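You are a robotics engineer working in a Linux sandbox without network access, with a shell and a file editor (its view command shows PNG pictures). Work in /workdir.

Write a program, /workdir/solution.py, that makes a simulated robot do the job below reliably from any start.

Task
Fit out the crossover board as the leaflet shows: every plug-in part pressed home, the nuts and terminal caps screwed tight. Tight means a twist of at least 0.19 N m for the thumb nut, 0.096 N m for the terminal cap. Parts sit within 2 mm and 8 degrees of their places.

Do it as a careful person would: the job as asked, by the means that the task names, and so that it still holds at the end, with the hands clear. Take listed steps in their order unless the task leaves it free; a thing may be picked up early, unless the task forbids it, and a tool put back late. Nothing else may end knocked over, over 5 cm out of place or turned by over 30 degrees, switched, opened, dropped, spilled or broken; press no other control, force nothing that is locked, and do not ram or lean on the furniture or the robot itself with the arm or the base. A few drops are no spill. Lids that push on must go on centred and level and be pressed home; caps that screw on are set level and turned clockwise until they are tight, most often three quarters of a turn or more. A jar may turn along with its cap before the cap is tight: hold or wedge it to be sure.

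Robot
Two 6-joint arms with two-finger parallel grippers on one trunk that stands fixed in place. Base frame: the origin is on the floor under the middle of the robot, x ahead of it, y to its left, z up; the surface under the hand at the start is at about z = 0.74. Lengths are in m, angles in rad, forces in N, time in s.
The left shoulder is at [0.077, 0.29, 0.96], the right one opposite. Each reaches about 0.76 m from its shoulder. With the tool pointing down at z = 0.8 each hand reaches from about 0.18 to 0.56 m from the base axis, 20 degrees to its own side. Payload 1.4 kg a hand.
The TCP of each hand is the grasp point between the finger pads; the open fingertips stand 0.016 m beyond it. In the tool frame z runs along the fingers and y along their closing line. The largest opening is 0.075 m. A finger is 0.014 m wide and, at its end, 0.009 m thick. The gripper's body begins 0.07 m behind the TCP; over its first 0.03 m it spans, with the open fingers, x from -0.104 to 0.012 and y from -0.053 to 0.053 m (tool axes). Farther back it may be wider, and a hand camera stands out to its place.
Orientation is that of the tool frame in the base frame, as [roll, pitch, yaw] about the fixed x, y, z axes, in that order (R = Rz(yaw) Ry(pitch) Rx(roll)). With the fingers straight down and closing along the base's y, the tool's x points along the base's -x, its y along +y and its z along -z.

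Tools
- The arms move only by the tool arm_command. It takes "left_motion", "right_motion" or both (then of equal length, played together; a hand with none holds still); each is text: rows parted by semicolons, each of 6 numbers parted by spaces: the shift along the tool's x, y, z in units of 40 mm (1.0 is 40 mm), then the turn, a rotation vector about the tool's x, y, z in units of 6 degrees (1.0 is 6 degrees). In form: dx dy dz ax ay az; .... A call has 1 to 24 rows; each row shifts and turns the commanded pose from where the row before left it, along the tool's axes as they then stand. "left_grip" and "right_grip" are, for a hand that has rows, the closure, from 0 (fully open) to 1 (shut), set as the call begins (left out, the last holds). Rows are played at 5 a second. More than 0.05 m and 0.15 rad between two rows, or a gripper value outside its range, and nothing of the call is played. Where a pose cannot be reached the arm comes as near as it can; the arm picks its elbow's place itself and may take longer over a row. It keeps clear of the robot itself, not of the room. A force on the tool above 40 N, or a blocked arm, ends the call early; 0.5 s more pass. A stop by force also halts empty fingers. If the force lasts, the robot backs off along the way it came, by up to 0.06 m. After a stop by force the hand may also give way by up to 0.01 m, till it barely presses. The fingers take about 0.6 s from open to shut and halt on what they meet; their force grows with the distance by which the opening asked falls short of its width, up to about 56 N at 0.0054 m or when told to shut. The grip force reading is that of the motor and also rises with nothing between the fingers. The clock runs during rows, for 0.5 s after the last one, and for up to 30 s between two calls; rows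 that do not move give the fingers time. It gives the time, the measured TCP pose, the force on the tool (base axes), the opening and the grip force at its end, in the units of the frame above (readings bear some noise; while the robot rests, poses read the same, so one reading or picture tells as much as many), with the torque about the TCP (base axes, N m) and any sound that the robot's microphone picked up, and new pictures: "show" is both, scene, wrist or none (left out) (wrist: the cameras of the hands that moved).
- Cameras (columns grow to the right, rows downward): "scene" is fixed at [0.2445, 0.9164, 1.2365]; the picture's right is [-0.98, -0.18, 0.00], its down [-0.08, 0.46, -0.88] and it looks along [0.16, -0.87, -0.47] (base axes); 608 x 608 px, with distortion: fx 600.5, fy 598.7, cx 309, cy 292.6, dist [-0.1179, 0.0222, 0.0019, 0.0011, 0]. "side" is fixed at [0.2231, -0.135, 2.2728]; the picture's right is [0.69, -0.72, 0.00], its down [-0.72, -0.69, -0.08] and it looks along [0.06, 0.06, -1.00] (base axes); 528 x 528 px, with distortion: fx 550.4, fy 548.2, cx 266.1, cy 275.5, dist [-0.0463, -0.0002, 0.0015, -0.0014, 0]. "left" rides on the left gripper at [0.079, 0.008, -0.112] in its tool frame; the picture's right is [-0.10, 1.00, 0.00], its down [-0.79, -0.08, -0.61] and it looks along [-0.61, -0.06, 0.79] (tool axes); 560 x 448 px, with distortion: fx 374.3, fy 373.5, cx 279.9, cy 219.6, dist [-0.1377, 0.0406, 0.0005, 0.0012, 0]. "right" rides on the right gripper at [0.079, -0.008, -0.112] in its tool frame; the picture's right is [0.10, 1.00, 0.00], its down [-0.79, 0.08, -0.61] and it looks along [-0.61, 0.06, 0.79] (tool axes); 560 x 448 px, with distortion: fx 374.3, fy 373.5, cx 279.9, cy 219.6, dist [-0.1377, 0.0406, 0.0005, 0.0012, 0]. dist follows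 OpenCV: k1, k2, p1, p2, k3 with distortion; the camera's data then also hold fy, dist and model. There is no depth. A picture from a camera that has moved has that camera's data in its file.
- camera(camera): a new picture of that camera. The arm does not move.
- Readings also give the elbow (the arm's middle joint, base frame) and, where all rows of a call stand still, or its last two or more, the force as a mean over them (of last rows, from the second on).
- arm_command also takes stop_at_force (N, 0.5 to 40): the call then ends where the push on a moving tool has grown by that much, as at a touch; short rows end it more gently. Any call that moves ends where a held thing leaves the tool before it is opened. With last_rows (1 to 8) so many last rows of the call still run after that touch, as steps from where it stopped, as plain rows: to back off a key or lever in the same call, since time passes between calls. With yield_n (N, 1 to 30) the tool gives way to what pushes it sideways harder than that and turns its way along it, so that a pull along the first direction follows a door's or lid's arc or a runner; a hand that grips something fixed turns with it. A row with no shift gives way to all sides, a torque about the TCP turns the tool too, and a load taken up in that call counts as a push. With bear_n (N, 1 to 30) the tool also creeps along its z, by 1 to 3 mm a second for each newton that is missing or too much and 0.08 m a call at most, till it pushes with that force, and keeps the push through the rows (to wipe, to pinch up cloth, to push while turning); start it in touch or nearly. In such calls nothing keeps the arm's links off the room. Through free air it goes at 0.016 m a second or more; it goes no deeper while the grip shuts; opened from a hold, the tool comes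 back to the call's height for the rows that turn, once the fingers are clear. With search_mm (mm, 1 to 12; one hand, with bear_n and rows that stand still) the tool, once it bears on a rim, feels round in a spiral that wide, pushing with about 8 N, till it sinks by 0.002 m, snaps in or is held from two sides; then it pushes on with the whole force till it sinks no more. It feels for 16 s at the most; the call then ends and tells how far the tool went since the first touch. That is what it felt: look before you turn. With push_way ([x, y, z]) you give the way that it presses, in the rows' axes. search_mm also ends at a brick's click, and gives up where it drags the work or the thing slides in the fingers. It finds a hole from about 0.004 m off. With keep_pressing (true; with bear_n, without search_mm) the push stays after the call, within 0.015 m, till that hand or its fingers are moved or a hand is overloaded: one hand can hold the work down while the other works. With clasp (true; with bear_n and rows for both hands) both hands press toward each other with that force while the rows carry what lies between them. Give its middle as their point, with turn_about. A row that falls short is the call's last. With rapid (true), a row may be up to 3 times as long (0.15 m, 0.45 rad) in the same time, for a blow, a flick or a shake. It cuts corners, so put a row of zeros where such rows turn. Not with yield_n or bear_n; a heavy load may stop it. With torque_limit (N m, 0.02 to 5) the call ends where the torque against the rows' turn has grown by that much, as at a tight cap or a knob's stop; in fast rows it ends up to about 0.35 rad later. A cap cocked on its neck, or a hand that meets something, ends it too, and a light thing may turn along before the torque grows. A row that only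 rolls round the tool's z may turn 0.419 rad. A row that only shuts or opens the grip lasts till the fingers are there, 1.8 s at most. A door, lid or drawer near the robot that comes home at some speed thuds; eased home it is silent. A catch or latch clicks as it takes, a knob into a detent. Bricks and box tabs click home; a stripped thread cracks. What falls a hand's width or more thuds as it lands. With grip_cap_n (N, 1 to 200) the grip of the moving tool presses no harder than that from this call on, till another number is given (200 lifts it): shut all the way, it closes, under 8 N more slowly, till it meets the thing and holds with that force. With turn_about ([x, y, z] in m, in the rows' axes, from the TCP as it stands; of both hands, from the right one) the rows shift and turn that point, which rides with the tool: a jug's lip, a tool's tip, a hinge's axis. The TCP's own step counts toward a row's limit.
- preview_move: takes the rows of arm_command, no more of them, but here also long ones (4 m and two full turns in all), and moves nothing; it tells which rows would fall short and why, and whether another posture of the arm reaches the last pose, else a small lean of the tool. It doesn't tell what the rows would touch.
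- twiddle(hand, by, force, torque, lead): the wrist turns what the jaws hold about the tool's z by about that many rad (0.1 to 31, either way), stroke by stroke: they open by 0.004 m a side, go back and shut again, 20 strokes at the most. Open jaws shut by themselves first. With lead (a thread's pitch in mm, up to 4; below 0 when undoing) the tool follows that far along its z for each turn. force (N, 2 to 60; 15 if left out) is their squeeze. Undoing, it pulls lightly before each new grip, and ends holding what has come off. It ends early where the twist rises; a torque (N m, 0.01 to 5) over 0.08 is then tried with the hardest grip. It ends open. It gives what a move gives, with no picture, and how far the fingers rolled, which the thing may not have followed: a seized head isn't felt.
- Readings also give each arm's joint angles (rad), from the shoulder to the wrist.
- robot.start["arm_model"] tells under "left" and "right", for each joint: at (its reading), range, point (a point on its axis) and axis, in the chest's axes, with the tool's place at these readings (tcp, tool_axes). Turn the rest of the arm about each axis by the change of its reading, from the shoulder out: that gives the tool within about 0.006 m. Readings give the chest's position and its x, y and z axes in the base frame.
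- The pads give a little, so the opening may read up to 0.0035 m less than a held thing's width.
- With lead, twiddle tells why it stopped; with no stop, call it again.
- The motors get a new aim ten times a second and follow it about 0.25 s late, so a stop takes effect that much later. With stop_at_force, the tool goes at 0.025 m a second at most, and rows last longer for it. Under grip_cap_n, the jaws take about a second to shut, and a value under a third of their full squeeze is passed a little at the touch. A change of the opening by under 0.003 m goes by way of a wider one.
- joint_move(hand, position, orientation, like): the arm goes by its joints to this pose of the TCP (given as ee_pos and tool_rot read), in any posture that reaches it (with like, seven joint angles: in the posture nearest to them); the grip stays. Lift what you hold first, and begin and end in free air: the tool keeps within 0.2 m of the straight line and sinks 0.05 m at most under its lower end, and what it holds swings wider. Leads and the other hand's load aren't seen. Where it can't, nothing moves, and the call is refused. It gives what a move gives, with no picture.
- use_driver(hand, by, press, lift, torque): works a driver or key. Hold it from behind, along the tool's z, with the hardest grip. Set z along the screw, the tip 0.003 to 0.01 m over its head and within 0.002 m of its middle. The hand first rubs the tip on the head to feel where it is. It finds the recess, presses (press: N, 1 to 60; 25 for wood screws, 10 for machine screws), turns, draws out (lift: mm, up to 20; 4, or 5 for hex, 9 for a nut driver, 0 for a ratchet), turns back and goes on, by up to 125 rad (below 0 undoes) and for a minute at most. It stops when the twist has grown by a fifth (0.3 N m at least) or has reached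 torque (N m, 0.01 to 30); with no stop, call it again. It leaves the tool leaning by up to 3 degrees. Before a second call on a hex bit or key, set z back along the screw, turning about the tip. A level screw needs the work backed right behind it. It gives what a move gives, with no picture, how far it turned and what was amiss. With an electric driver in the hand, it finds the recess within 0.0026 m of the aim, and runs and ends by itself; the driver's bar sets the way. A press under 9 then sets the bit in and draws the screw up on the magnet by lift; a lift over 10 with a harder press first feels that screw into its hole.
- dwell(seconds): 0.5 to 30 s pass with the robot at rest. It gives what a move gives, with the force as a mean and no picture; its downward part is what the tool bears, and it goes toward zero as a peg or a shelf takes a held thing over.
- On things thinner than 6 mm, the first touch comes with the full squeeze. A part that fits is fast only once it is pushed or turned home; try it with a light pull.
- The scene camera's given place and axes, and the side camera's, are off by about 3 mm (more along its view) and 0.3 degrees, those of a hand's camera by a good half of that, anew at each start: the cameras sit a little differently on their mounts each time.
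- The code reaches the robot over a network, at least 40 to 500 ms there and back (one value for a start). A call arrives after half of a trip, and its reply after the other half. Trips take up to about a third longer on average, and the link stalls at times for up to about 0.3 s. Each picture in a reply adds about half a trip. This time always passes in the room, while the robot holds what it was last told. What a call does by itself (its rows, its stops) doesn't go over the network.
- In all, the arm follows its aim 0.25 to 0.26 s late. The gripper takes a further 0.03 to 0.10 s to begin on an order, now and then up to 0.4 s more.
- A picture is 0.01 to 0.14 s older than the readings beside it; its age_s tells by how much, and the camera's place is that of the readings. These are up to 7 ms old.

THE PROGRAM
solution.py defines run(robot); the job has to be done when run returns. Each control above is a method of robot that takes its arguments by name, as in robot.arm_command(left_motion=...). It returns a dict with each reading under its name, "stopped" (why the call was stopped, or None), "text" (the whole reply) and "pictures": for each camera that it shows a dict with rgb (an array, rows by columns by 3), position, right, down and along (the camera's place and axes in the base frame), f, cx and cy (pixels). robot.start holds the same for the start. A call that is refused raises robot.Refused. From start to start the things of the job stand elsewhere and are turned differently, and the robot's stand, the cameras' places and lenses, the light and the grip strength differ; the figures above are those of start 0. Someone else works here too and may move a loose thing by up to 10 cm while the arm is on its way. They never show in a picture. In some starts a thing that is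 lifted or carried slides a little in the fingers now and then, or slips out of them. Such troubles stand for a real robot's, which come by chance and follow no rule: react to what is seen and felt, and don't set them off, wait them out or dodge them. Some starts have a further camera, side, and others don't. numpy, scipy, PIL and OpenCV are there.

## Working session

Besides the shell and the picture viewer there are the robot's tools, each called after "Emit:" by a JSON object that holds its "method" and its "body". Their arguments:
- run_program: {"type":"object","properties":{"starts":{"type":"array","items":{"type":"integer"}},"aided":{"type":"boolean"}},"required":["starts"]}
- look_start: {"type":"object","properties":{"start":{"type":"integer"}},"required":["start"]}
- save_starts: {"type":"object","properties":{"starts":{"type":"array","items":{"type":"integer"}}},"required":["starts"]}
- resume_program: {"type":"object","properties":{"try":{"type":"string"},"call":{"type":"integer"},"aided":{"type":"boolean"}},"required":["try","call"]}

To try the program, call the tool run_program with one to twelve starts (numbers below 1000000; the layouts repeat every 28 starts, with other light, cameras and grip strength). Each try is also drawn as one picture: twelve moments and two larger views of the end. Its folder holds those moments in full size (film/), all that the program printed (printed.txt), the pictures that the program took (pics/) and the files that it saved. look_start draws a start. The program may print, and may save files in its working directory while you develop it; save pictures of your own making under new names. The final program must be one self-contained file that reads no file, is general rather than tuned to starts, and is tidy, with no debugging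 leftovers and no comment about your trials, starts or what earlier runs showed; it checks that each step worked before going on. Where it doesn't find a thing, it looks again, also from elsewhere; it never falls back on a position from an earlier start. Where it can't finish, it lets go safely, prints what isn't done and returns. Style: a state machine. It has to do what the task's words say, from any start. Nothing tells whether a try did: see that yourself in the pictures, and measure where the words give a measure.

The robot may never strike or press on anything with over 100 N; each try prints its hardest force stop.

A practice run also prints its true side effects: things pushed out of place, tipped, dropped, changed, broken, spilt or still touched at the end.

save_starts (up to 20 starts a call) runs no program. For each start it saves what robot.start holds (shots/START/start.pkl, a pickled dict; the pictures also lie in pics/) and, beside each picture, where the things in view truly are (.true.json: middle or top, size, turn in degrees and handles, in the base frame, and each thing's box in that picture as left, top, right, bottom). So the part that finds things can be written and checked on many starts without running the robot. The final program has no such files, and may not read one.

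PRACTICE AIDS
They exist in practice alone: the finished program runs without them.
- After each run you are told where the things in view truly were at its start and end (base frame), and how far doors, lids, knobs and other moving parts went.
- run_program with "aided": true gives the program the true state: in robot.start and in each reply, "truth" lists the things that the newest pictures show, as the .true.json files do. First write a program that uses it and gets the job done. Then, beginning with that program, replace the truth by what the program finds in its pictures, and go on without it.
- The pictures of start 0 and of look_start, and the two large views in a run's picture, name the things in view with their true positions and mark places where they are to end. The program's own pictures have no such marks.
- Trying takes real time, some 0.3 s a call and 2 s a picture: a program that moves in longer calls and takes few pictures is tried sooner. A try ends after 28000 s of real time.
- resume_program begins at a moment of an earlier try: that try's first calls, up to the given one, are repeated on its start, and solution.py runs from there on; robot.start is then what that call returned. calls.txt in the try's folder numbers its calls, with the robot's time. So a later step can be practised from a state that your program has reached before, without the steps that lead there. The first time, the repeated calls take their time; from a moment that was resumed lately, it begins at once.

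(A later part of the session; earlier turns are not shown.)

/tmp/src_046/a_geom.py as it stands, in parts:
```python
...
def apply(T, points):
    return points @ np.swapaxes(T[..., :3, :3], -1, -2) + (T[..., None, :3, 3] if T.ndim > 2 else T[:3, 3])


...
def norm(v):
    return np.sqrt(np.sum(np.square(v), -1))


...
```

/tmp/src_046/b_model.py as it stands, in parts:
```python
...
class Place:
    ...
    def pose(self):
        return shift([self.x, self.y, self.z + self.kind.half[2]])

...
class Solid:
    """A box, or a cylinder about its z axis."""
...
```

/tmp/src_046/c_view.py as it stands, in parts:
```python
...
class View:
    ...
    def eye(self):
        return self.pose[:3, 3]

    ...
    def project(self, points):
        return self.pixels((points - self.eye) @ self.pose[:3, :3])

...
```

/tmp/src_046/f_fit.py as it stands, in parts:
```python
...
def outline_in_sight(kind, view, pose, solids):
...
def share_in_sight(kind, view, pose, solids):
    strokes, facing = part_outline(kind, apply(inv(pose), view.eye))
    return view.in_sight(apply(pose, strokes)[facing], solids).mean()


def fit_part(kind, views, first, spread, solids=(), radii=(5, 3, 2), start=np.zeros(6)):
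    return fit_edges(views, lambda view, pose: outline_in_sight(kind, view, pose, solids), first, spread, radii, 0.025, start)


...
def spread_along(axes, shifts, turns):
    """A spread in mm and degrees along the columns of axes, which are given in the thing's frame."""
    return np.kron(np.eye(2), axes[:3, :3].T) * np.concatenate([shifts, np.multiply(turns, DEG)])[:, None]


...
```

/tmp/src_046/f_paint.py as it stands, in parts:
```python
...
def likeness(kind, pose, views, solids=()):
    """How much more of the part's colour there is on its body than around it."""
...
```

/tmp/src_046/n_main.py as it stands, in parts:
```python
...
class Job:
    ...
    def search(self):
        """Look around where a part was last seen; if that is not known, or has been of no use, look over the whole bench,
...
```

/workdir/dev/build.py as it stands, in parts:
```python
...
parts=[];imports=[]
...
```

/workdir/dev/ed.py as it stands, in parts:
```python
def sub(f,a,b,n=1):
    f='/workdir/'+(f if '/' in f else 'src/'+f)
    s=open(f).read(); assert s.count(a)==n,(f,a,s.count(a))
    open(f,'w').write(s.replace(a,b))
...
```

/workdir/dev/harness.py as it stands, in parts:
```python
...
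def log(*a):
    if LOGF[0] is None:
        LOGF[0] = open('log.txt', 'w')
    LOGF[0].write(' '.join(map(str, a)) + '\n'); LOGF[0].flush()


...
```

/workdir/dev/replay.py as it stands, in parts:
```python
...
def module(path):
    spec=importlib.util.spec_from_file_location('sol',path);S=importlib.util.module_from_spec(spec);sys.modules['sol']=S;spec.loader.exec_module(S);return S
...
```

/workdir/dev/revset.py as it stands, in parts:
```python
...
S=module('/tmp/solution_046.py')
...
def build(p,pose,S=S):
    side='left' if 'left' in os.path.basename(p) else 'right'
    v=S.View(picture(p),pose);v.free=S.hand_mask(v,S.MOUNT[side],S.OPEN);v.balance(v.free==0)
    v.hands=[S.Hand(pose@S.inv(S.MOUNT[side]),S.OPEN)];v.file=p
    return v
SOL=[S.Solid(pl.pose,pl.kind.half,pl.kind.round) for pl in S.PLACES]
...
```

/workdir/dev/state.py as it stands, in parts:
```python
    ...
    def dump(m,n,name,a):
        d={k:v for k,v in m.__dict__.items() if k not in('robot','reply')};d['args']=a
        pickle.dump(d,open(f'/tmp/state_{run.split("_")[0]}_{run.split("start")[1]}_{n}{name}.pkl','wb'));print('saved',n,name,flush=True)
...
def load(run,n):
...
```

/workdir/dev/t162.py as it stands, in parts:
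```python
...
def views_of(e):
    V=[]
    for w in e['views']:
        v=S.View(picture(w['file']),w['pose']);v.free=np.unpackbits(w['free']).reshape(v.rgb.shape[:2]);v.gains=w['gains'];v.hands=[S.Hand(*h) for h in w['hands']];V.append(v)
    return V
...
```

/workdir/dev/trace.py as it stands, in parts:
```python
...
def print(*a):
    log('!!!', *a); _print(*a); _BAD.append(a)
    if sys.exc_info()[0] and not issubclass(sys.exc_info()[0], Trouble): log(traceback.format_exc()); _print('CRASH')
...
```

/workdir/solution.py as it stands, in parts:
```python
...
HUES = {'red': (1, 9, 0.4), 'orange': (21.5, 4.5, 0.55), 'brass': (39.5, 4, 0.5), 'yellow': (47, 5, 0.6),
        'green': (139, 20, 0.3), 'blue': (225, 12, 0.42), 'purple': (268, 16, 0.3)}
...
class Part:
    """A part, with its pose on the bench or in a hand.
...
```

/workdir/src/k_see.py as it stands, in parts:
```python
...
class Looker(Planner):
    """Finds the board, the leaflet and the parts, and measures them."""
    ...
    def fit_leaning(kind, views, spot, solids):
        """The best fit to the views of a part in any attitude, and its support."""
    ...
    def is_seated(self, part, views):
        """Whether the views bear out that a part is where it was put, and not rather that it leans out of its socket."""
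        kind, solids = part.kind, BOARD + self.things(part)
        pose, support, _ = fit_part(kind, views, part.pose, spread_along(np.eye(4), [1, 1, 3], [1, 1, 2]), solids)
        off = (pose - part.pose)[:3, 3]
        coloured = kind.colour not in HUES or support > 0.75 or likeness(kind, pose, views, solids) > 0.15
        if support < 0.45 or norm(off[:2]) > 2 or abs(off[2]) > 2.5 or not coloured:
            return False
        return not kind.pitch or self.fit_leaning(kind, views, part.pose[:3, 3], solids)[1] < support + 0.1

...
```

```bash
cd /workdir; grep -v "refit\|hold\|touch\|top \|settle" runs/047_start181/log.txt | cut -c1-170 | head -90
```

```text
#14 t2581 cpu4 REVIEW 
    seen large  True 2 0.76 0.81 [-0.1, -0.7, -1.0] h 0.0 TRUE [2.2, -0.1, 0.3] yaw 33 tilt 0 vs 0
    seen thumb  True 2 0.72 0.85 [-0.1, 0.1, 0.1] h 0.0 TRUE [2.2, 0.9, -0.2] yaw 74 tilt 0 vs 0
    seen film c True 2 0.85 0.93 [-0.0, -0.1, -0.2] h 0.0 TRUE [2.2, 0.9, 0.8] yaw 0 tilt 0 vs 0
    seen box ca True 2 0.8 0.87 [0.0, 0.0, -0.3] h 0.0 TRUE [2.2, 0.9, 0.3] yaw 0 tilt 0 vs 0
    seen cement False 2 0.48 -0.02 [0.5, 0.3, -1.3] h 0.0 TRUE [2.2, -99.2, 0.3] yaw 0 tilt 0 vs 0
    seen cement True 3 0.47 0.01 [-0.3, -0.1, -0.3] h 0.0 TRUE [2.2, -99.2, 0.3] yaw 0 tilt 0 vs 0
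    seen power  False 2 0.43 0.0 [-0.3, -0.9, 0.8] h 0.0 TRUE [-45.8, -2.2, -20.7] yaw -1 tilt 123 vs 0
    seen power  False 3 0.45 0.0 [-0.3, -0.6, 0.6] h 0.0 TRUE [-46.0, -2.2, -20.5] yaw -1 tilt 123 vs 0
!!! REVIEW: the power resistor is not in its place
    seen medium True 2 0.67 0.32 [0.5, 0.4, -1.2] h 0.0 TRUE [2.9, 1.0, 0.5] yaw -40 tilt 0 vs 0
    seen thumb  True 2 0.8 0.93 [0.1, 0.1, -0.1] h 0.0 TRUE [1.9, 1.0, -0.0] yaw 29 tilt 0 vs 0
    seen film c True 2 0.78 0.89 [-0.1, 0.0, -0.4] h 0.0 TRUE [1.9, 0.9, -0.0] yaw 0 tilt 0 vs 0
    seen can ca False 2 0.39 0.47 [0.2, 0.2, 2.0] h 0.0 TRUE [1.9, 0.9, 7.5] yaw 0 tilt 0 vs 0
    seen can ca False 3 0.46 0.37 [0.2, -0.4, 0.8] h 0.0 TRUE [1.9, 0.8, 7.3] yaw 0 tilt 0 vs 0
!!! REVIEW: the can capacitor is not in its place
    seen cement True 2 0.79 0.74 [-0.3, -0.3, -0.1] h 0.0 TRUE [1.8, 0.7, 0.3] yaw 0 tilt 0 vs 0
    seen tweete False 2 0.0 0.0 [0.0, 0.0, 0.0] h 0.0 TRUE [1.9, 0.7, 0.3] yaw 0 tilt 0 vs 0
    seen tweete True 3 0.73 0.89 [-0.0, 0.2, -0.4] h 0.0 TRUE [1.5, 0.7, 0.4] yaw 0 tilt 0 vs 0
    seen small  True 2 0.68 0.36 [-0.5, -0.4, -0.7] h 0.0 TRUE [0.6, 0.6, 0.4] yaw 21 tilt 0 vs 0
    seen thumb  True 2 0.77 0.96 [0.1, 0.1, -0.3] h 0.0 TRUE [1.6, 0.6, -0.1] yaw -51 tilt 0 vs 0
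    seen red te True 2 0.68 0.71 [-0.4, -0.1, 0.3] h 0.0 
    seen black  True 2 0.74 0.71 [-0.0, 0.1, -0.2] h 0.0 
    seen link p True 2 0.79 0.82 [0.0, 0.4, -0.3] h 0.0 TRUE [1.6, 0.6, 0.4] yaw 0 tilt 1 vs 0
    seen load p False 2 0.53 0.15 [-0.9, 0.5, -1.9] h 0.0 TRUE [-13.4, 194.6, -4.6] yaw 65 tilt 64 vs 0
    seen load p False 3 0.4 0.05 [-0.4, 0.6, -0.2] h 0.0 TRUE [-13.4, 194.6, -4.5] yaw 65 tilt 64 vs 0
!!! REVIEW: the load plug is not in its place
#39 t2644 cpu12 LOCATE can capacitor
    measure can capacitor 2 False [-10.0, -35.0, 25.0] up [0.0, 0.0, 1.0] score -1.0 rough 
    measure can capacitor 3 True [-9.9, -35.2, 31.1] up [0.0, 0.01, 1.0] score 1.19  
#43 t2652 cpu13 PICK 
    pick right closing [-1.0, 0.0, 0.0] z [0.0, 0.08, -1.0] at [-0.0, -0.8, 10.3] down -1.0
    took #50 right [22.0, 22.0] 20.2
#51 t2666 cpu14 EXAMINE 
      roll (0.68, np.float64(114.0), 'TRUE [2.8, 0.5, 1.4] yaw 2 tilt 71 vs 71')
      roll (0.63, np.float64(114.0), 'TRUE [2.5, 0.6, 1.3] yaw 6 tilt 82 vs 82')
    examined [-0.2, 0.1, 0.1, 0.3, -0.4, 114.0]
#57 t2677 cpu15 DECIDE 
#57 t2677 cpu15 FIT 
    hover right learned True trim [-0.0, 0.0, -0.1, 0.0, -0.0, 0.1] tool z [0.06, -0.03, -1.0]
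    #61 ['heard: snap'] 
      press True [-1.0, 0.5, -0.5] z -0.7 TRUE [2.0, 0.2, 1.3] yaw 1 tilt 0 vs 0
    release right off [-1.1, 0.6, -0.5] tool x [-0.91, 0.41, -0.08] z [0.07, -0.03, -1.0]
    seen can ca True 1 0.8 0.45 [-0.2, -0.1, 0.0] h 0.0 TRUE [1.0, 0.7, 0.5] yaw -0 tilt 0 vs 0
#65 t2695 cpu16 LOCATE power resistor
    measure power resistor 2 False [-62.0, 65.0, 24.0] up [0.0, 0.0, 1.0] score -1.0 rough 
    measure power resistor 3 False [-62.0, 65.0, 24.0] up [0.0, 0.0, 1.0] score -1.0 rough 
#70 t2706 cpu17 SEARCH power resistor
    stock 6 [('power ', [-119.0, 61.0], 2.2), ('load p', [-76.0, 90.0], 1.9)]
#80 t2726 cpu18 LOCATE power resistor
    measure power resistor 2 True [-114.3, 58.6, -8.6] up [0.0, -1.0, -0.0] score 1.33 rough 
    measure power resistor 3 True [-113.7, 61.9, -3.9] up [-0.86, 0.05, -0.51] score 1.71  oriented
    measure load plug 3 True [-75.6, 92.2, 12.0] up [0.9, 0.02, 0.43] score 1.31  
#84 t2736 cpu20 PICK 
    pick right closing [-0.0, -1.0, -0.0] z [0.94, -0.0, 0.34] at [-16.6, 0.0, -15.6] down -0.98
    took #93 right [20.0, 20.0] 18.8
#94 t2754 cpu21 DECIDE 
    pass closing [1.0, 0.0, 0.0] z [0.0, 0.0, -1.0] at [0.0, 0.0, 18.0]
    took #104 left [12.0, 12.0] 10.7
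#106 t2773 cpu21 DECIDE 
#106 t2773 cpu21 FIT 
    hover left learned True trim [-0.8, -0.4, -0.0, 0.0, -0.0, 0.1] tool z [-0.0, 0.0, -1.0]
    #111 ['heard: snap'] 
      press True [-0.2, -0.7, -0.1] z -0.3 TRUE [1.2, 1.2, 0.9] yaw 0 tilt 1 vs 0
    release left off [-0.1, -0.5, -0.1] tool x [0.0, 1.0, 0.0] z [0.0, 0.0, -1.0]
    seen power  True 1 0.78 0.94 [0.3, -0.0, 0.1] h 0.0 TRUE [0.9, 0.6, 0.6] yaw -0 tilt 1 vs 0
#115 t2792 cpu22 LOCATE load plug
    measure load plug 2 True [-73.0, 99.6, 11.4] up [-1.0, 0.0, 0.0] score 1.03 rough 
    measure load plug 3 True [-74.4, 96.3, 13.7] up [-0.76, -0.03, 0.65] score 1.38  
#119 t2800 cpu23 PICK 
    pick left closing [0.0, 1.0, 0.0] z [0.33, -0.0, -0.94] at [-4.4, 0.0, 21.7] down -0.87
    took #128 left [36.0, 36.0] 34.6
#129 t2817 cpu24 EXAMINE 
    examined [-0.0, 0.0, -0.0, -0.0, -0.2, 0.0]
#132 t2823 cpu24 DECIDE 
#132 t2823 cpu24 FIT 
    hover left learned True trim [0.0, -0.2, -0.1, -0.0, 0.0, -0.0] tool z [0.32, 0.0, -0.95]
    #136 ['heard: snap'] 
      press True [0.9, 0.4, -0.7] z -0.3 TRUE [-0.2, 0.2, 1.0] yaw 1 tilt 1 vs 0
    release left off [0.6, 0.1, -0.1] tool x [-0.94, 0.01, -0.33] z [0.33, 0.0, -0.95]
    seen load p True 1 0.74 0.17 [-0.1, 0.0, 0.1] h 0.0 TRUE [0.7, 0.5, 0.6] yaw -0 tilt 1 vs 0
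#140 t2840 cpu24 REVIEW 
    seen large  True 2 0.7 0.88 [0.2, -0.5, -1.5] h 0.0 TRUE [0.9, -0.6, 0.6] yaw 33 tilt 0 vs 0
    seen thumb  True 2 0.75 0.87 [-0.1, 0.0, -0.1] h 0.0 TRUE [0.9, 0.4, 0.1] yaw 74 tilt 0 vs 0
    seen film c True 2 0.77 0.93 [0.1, 0.1, -0.6] h 0.0 TRUE [1.0, 0.4, 0.1] yaw -0 tilt 0 vs 0
    seen box ca True 2 0.8 0.79 [0.1, 0.1, -0.5] h 0.0 TRUE [0.9, 0.4, 0.6] yaw -0 tilt 0 vs 0
    seen cement False 2 0.48 0.0 [-0.3, 0.0, -1.3] h 0.0 TRUE [0.8, -99.5, 0.6] yaw -0 tilt 0 vs 0
    seen cement False 3 0.36 0.0 [0.3, -0.1, -0.5] h 0.0 TRUE [0.8, -99.5, 0.6] yaw -0 tilt 0 vs 0
!!! REVIEW: the cement resistor is not in its place
    seen power  True 2 0.77 0.94 [0.1, -0.6, -0.5] h 0.0 TRUE [0.8, 0.5, 0.6] yaw -0 tilt 1 vs 0
```

```bash
cd /workdir && grep -v "refit\|hold\|touch\|top \|settle" runs/047_start181/log.txt | cut -c1-150 | sed -n '91,200p' | grep -v "seen.*True" | head -40; cat > dev/t167.py <<'E'
import sys;sys.path.insert(0,'dev')
from t162 import *
def judge(kind,pose,V,solids):
    p,s,_=S.fit_part(kind,V,pose,S.spread_along(np.eye(4),[1,1,3],[1,1,2]),solids);off=(p-pose)[:3,3]
    near=norm(off[:2])<2 and abs(off[2])<2.5
    return s,near,S.likeness(kind,p,V,solids),(S.Looker.fit_leaning(kind,V,pose[:3,3],solids)[1] if near and s>0.45 and kind.pitch else 0)
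K={k.name:k for k in S.KINDS};out=[];rng=np.random.default_rng(0)
for f in sorted(glob.glob('/tmp/seat_040*.pkl'))[int(sys.argv[1])::2]:
    E=pickle.load(open(f,'rb'));seen=[]
    for e in E:
        kind=K[e['kind']];V=views_of(e);solids=[S.Solid(*s) for s in e['solids']]
        if not V: continue
        out.append(('true',kind.name,len(V),*judge(kind,e['pose'],V,solids)))
        if kind.pitch and not e['review'] and not any(norm((q-e['pose'])[:3,3])<1 for q in [x[0] for x in seen]):
            good=[(v,so) for _,W,so in seen for v in W if norm(v.eye-e['pose'][:3,3])<250 and S.share_in_sight(kind,v,e['pose'],so)>0.7]
            for n in (1,1,2,2,3,3):
                if len(good)>=n:
                    ks=rng.choice(len(good),n,False);out.append(('empty',kind.name,n,*judge(kind,e['pose'],[good[k][0] for k in ks],good[max(ks)][1])))
        seen.append((e['pose'],V,solids))
pickle.dump(out,open(f'/tmp/judgeE{sys.argv[1]}.pkl','wb'))
E
export OMP_NUM_THREADS=1; time (python dev/t167.py 0 & python dev/t167.py 1; wait); cat > dev/t168.py <<'E'
import pickle,numpy as np
O=pickle.load(open('/tmp/judgeE0.pkl','rb'))+pickle.load(open('/tmp/judgeE1.pkl','rb'))
for k in dict.fromkeys(o[1] for o in O):
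  for w in ('true','empty'):
    A=np.array([o[2:] for o in O if o[:2]==(w,k)],float)
    if not len(A): continue
    n,s,near,c,r=A.T
    print(f'{k:20s}{w:6s}',len(A),'s',np.percentile(s,[0,10,50,90,100]).round(2),'colour',np.percentile(c,[0,10,50,90,100]).round(2),'pass',[int(((near>0)&(s>t)&(r<s+0.1)).sum()) for t in (.45,.5,.55,.6)])
E
python dev/t168.py
```

```text
    seen tweete False 2 0.48 -0.03 [-1.0, -0.3, -0.0] h 0.0 TRUE [0.7, 0.5, 0.6] yaw -0 tilt 0 vs 0
#155 t2878 cpu31 LOCATE cement resistor
    measure cement resistor 2 False [-62.0, 115.0, 22.0] up [0.0, 0.0, 1.0] score -1.0 rough 
    measure cement resistor 3 False [-62.0, 115.0, 22.0] up [0.0, 0.0, 1.0] score -1.0 rough 
#160 t2890 cpu33 SEARCH cement resistor
    stock 6 [('cement', [60.0, 56.0], 1.5)]
#168 t2909 cpu34 LOCATE cement resistor
    measure cement resistor 2 True [60.9, 55.7, 13.0] up [-0.01, 1.0, -0.0] score 1.26  oriented
    measure cement resistor 3 True [60.8, 55.7, 12.7] up [-0.0, 1.0, -0.0] score 1.27  oriented
#172 t2920 cpu36 PICK 
    pick left closing [1.0, 0.0, 0.0] z [0.0, -1.0, 0.0] at [0.0, 7.4, 12.0] down -1.0
    took #182 left [12.0, 12.0] 10.3
#183 t2942 cpu37 DECIDE 
    pass closing [1.0, 0.0, 0.0] z [0.0, 1.0, -0.0] at [0.0, -8.8, -11.5]
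    took #196 right [12.0, 12.0] 10.9
#198 t2967 cpu37 DECIDE 
    pass closing [-1.0, 0.0, 0.0] z [0.0, 0.0, -1.0] at [0.0, 0.0, 18.3]
    took #209 left [12.0, 12.0] 10.8
#211 t2991 cpu38 DECIDE 
#211 t2991 cpu38 FIT 
    hover left learned True trim [-0.5, -0.5, 0.0, 0.0, 0.0, -0.0] tool z [-0.0, -0.01, -1.0]
    #217 ['heard: snap'] 
      press True [0.7, 0.6, 0.1] z -0.1 TRUE [1.6, 1.0, 0.7] yaw -0 tilt 1 vs 0
    release left off [-0.5, -0.4, 0.0] tool x [-0.0, 1.0, -0.01] z [-0.0, -0.01, -1.0]
#221 t3012 cpu38 REVIEW 
#221 t3012 cpu38 FINISH 
large coil          true   24 s [0.66 0.7  0.75 0.79 0.83] colour [0.65 0.76 0.89 0.93 0.95] pass [24, 24, 24, 24]
medium coil         true   24 s [0.66 0.7  0.76 0.82 0.82] colour [0.05 0.22 0.52 0.79 0.88] pass [24, 24, 24, 24]
small coil          true   24 s [0.6  0.64 0.72 0.76 0.82] colour [0.32 0.38 0.5  0.81 0.81] pass [24, 24, 24, 24]
thumb nut           true   112 s [0.62 0.73 0.8  0.84 0.89] colour [0.5  0.71 0.87 0.93 0.96] pass [112, 112, 112, 112]
red terminal cap    true   38 s [0.36 0.7  0.77 0.81 0.86] colour [0.65 0.66 0.75 0.77 0.8 ] pass [37, 37, 37, 37]
black terminal cap  true   38 s [0.67 0.72 0.77 0.83 0.89] colour [0.36 0.6  0.67 0.74 0.76] pass [38, 38, 38, 38]
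film capacitor      true   48 s [0.65 0.71 0.77 0.82 0.85] colour [0.8  0.87 0.93 0.95 0.96] pass [48, 48, 48, 48]
film capacitor      empty  126 s [0.26 0.36 0.45 0.52 0.63] colour [-0.01  0.    0.    0.    0.  ] pass [25, 9, 6, 2]
box capacitor       true   24 s [0.67 0.71 0.78 0.84 0.87] colour [0.66 0.78 0.89 0.93 0.94] pass [23, 23, 23, 23]
box capacitor       empty  72 s [0.32 0.39 0.46 0.57 0.76] colour [0. 0. 0. 0. 0.] pass [19, 16, 8, 5]
can capacitor       true   24 s [0.69 0.79 0.88 0.91 0.92] colour [0.08 0.24 0.43 0.53 0.83] pass [23, 23, 23, 23]
can capacitor       empty  72 s [0.15 0.28 0.36 0.48 0.51] colour [0. 0. 0. 0. 0.] pass [3, 0, 0, 0]
link plug           true   24 s [0.61 0.7  0.77 0.84 0.86] colour [0.39 0.49 0.76 0.83 0.9 ] pass [23, 23, 23, 23]
link plug           empty  72 s [0.19 0.34 0.41 0.53 0.64] colour [0. 0. 0. 0. 0.] pass [4, 2, 0, 0]
cement resistor     true   48 s [0.66 0.72 0.78 0.84 0.87] colour [-0.05 -0.    0.29  0.67  0.86] pass [48, 48, 48, 48]
cement resistor     empty  130 s [0.27 0.39 0.48 0.56 0.7 ] colour [-0.08 -0.03  0.    0.05  0.15] pass [36, 27, 10, 5]
power resistor      true   24 s [0.65 0.7  0.77 0.81 0.84] colour [0.71 0.76 0.87 0.93 0.94] pass [24, 24, 24, 24]
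power resistor      empty  72 s [0.29 0.38 0.52 0.59 0.67] colour [0. 0. 0. 0. 0.] pass [26, 25, 16, 5]
tweeter fuse        true   24 s [0.62 0.66 0.77 0.83 0.85] colour [0.46 0.65 0.89 0.94 0.96] pass [19, 19, 19, 19]
tweeter fuse        empty  72 s [0.12 0.33 0.42 0.52 0.58] colour [-0.03 -0.    0.    0.    0.  ] pass [6, 3, 0, 0]
load plug           true   24 s [0.64 0.68 0.76 0.83 0.86] colour [-0.1  -0.02  0.19  0.32  0.47] pass [23, 23, 23, 23]
load plug           empty  72 s [0.24 0.34 0.43 0.52 0.65] colour [-0.    0.02  0.09  0.17  0.3 ] pass [21, 9, 3, 2]
real	2m25.656s
user	4m27.666s
sys	0m3.939s
```

```bash
cd /workdir && grep -H "    seen" runs/03[2-9]_*/log.txt runs/04[0-4]_*/log.txt | python -c "
import sys,re
n=0
for l in sys.stdin:
    m=re.search(r'seen (.{5,6}?) +(True|False) (\d+) ([\d.]+) ([-\d.]+)',l);n+=1
    if m and m[2]=='True' and (float(m[4])<0.58 or (float(m[4])<0.64 and float(m[5])<0.16)): print(l[5:].replace('/log.txt:    seen','').strip()[:130])
print(n)
"
```

```text
033_start6 red te True 1 0.47 0.82 [0.1, 0.1, 0.7] h -0.5
034_start18 tweete True 2 0.53 0.88 [0.1, -0.7, 0.3] h 0.0 TRUE [0.1, -0.2, 0.4] yaw -0 tilt 1 vs 0
036_start115 film c True 1 0.57 0.94 [0.2, -0.0, -0.7] h 0.0 TRUE [0.0, 0.0, 1.3] yaw -0 tilt 0 vs 0
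037_start128 small  True 1 0.48 0.47 [0.2, 0.5, -0.1] h 0.0 TRUE [1.5, 0.3, 0.2] yaw 72 tilt 0 vs 0
037_start128 power  True 2 0.56 0.39 [-0.4, -0.3, 0.1] h 0.0 TRUE [0.2, -0.1, 0.7] yaw -0 tilt 1 vs 0
038_start139 red te True 1 0.53 0.73 [1.2, 1.0, -0.6] h 3.3
038_start139 red te True 2 0.48 0.77 [0.8, 0.3, 0.3] h 3.3
039_start140 medium True 1 0.56 0.18 [0.2, -0.4, -0.3] h 0.0 TRUE [0.2, -1.0, 1.1] yaw 54 tilt 0 vs 0
044_start165 cement True 1 0.58 0.0 [0.3, -0.3, -0.3] h 0.0 TRUE [-0.4, -0.5, 1.9] yaw -0 tilt 4 vs 0
3599
```

```bash
cd /workdir && python - <<'E'
import sys;sys.path.insert(0,'dev')
from ed import sub
sub('src/k_see.py','''        coloured = kind.colour not in HUES or support > 0.75 or likeness(kind, pose, views, solids) > 0.15
        if support < 0.45 or norm(off[:2]) > 2 or abs(off[2]) > 2.5 or not coloured:
''','''        least = 0.55 if likeness(kind, pose, views, solids) > 0.15 else 0.75 if kind.colour in HUES else 0.62
        if support < least or norm(off[:2]) > 2 or abs(off[2]) > 2.5:
''',1)
E
python dev/build.py && diff /tmp/solution_046.py solution.py; cat > dev/t169.py <<'E'
import sys,pickle,types;sys.path.insert(0,'dev')
from revset import *
N=module('/workdir/solution.py')
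R=pickle.load(open('/tmp/rev_046_start181.pkl','rb'))
V=[build(p,pose,N) for p,pose,g in R if pose is not None]
for M,name in ((S,'old'),(N,'new')):
    V=[build(p,pose,M) for p,pose,g in R if pose is not None]
    L=M.Looker.__new__(M.Looker);L.parts=[]
    for pl in M.PLACES:
        q=M.Part(pl.kind,pl.pose);q.place=pl;L.parts.append(q)
    for q in L.parts:
        if q.place.y>=65: print(name,q.kind.name,[bool(L.is_seated(q,v)) for v in (V[:2],V[:3],[])])
E
python dev/t169.py
```

```text
2992 lines
2326c2326
<         """Whether the views bear out that a part is where it was put."""
---
>         """Whether the views bear out that a part is where it was put, and not rather that it leans out of its socket."""
2330,2331c2330,2333
<         coloured = kind.colour not in HUES or support > 0.75 or likeness(kind, pose, views, solids) > 0.15
<         return support > 0.45 and norm(off[:2]) < 2 and abs(off[2]) < 2.5 and coloured
---
>         least = 0.55 if likeness(kind, pose, views, solids) > 0.15 else 0.75 if kind.colour in HUES else 0.62
>         if support < least or norm(off[:2]) > 2 or abs(off[2]) > 2.5:
>             return False
>         return not kind.pitch or self.fit_leaning(kind, views, part.pose[:3, 3], solids)[1] < support + 0.1
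old large coil [True, True, False]
old thumb nut [True, True, False]
old film capacitor [True, True, False]
old box capacitor [True, True, False]
old cement resistor [False, True, False]
old power resistor [True, True, False]
new large coil [True, True, False]
new thumb nut [False, False, False]
new film capacitor [True, True, False]
new box capacitor [False, False, False]
new cement resistor [False, False, False]
new power resistor [False, True, False]
```

```bash
cd /workdir && cat > dev/t170.py <<'E'
import sys,pickle,types;sys.path.insert(0,'dev')
from revset import *
R=pickle.load(open('/tmp/rev_046_start181.pkl','rb'))
V=[build(p,pose) for p,pose,g in R if pose is not None][:3]
ims=[]
for pl in S.PLACES:
    if pl.y>=65 and pl.kind in (S.NUT,S.CEMENT,S.POWER):
        solids=S.BOARD+[s for s,q in zip(SOL,S.PLACES) if q is not pl]
        for views in ([V[0]],[V[1]],[V[2]],V[:2],V):
            pose,s,_=S.fit_part(pl.kind,views,pl.pose,S.spread_along(np.eye(4),[1,1,3],[1,1,2]),solids)
            print(pl.kind.name,len(views),round(s,2),(pose-pl.pose)[:3,3].round(1),round(S.likeness(pl.kind,pose,views,solids),2),round(S.Looker.fit_leaning(pl.kind,views,pl.pose[:3,3],solids)[1],2))
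for v in V:
    im=cv2.resize(v.rgb[...,::-1],None,fx=1.5,fy=1.5,interpolation=cv2.INTER_CUBIC)
    for pl in S.PLACES:
        solids=S.BOARD+[s for s,q in zip(SOL,S.PLACES) if q is not pl]
        st,seen=S.outline_in_sight(pl.kind,v,pl.pose,solids)
        for u,w in v.project(S.apply(pl.pose,st))[seen]: cv2.circle(im,(int(1.5*u),int(1.5*w)),1,(255,0,0),-1)
    ims.append(im[:420])
cv2.imwrite('dev/t.png',np.vstack(ims))
E
python dev/t170.py
```

```text
thumb nut 1 0.71 [-0.1  0.1 -0.1] 0.9 0.75
thumb nut 1 0.49 [ 0.5 -1.6 -2.1] 0.94 0.87
thumb nut 1 0.0 [0. 0. 0.] 0.0 0.0
thumb nut 2 0.53 [ 0.5 -0.6 -1.2] 0.95 0.61
thumb nut 3 0.53 [ 0.5 -0.6 -1.2] 0.95 0.61
cement resistor 1 0.0 [0. 0. 0.] 0.0 0.57
cement resistor 1 0.62 [-0.  -1.1 -2.7] 0.19 0.78
cement resistor 1 0.77 [ 0.  -0.2 -0.9] 0.0 0.78
cement resistor 2 0.62 [-0.  -1.1 -2.7] 0.22 0.79
cement resistor 3 0.57 [ 0.  -0.5 -1.8] 0.14 0.73
power resistor 1 0.0 [0. 0. 0.] 0.0 0.0
power resistor 1 0.49 [ 0.6 -0.4 -1.9] 0.53 0.63
power resistor 1 0.81 [-0.1  0.3  0.1] 0.91 0.82
power resistor 2 0.49 [ 0.6 -0.4 -1.9] 0.53 0.63
power resistor 3 0.74 [ 0.4  0.4 -1.7] 0.92 0.74
```

View /workdir/dev/t.png

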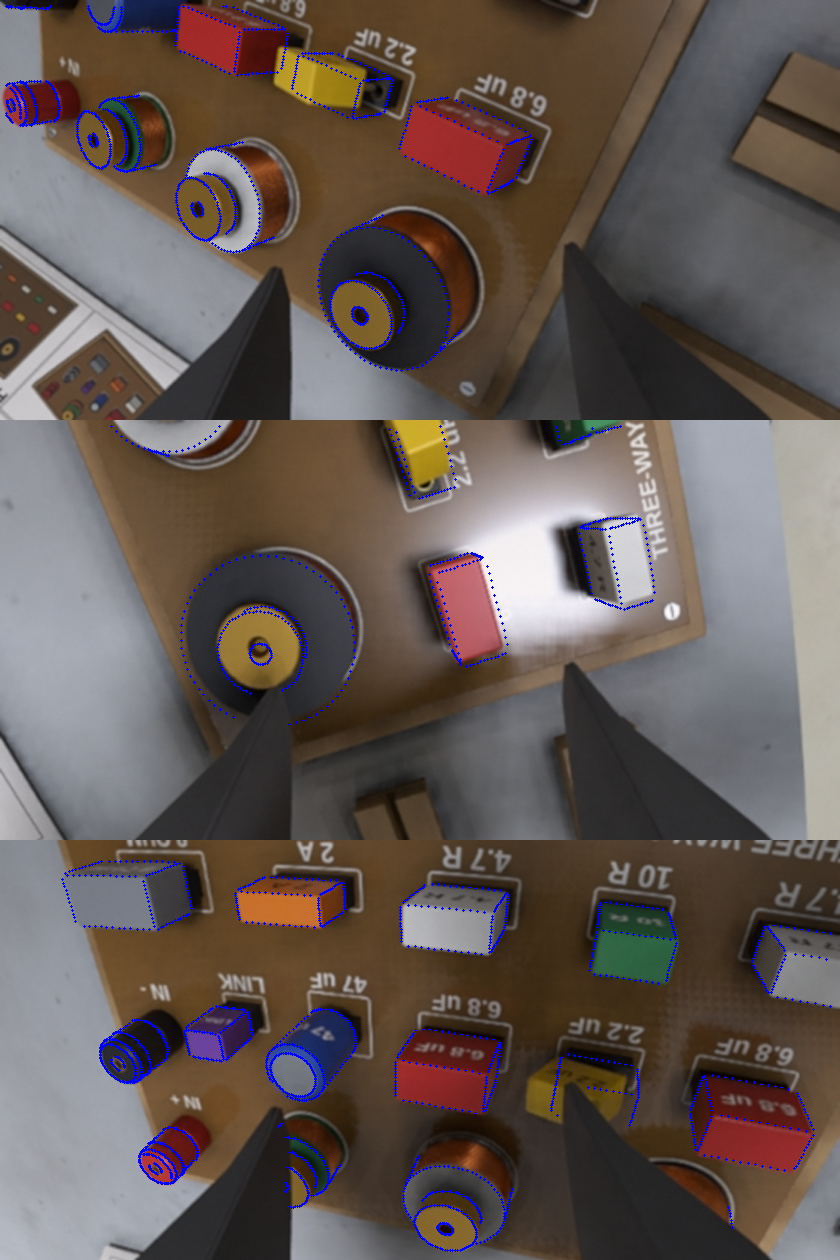

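```bash
cd /workdir && python dev/build.py && cp solution.py /tmp/solution_048.py && rm -rf /tmp/src_048 && cp -r src /tmp/src_048 && grep -c "Recorder\|log(" solution.py
```

```text
2992 lines
5
```

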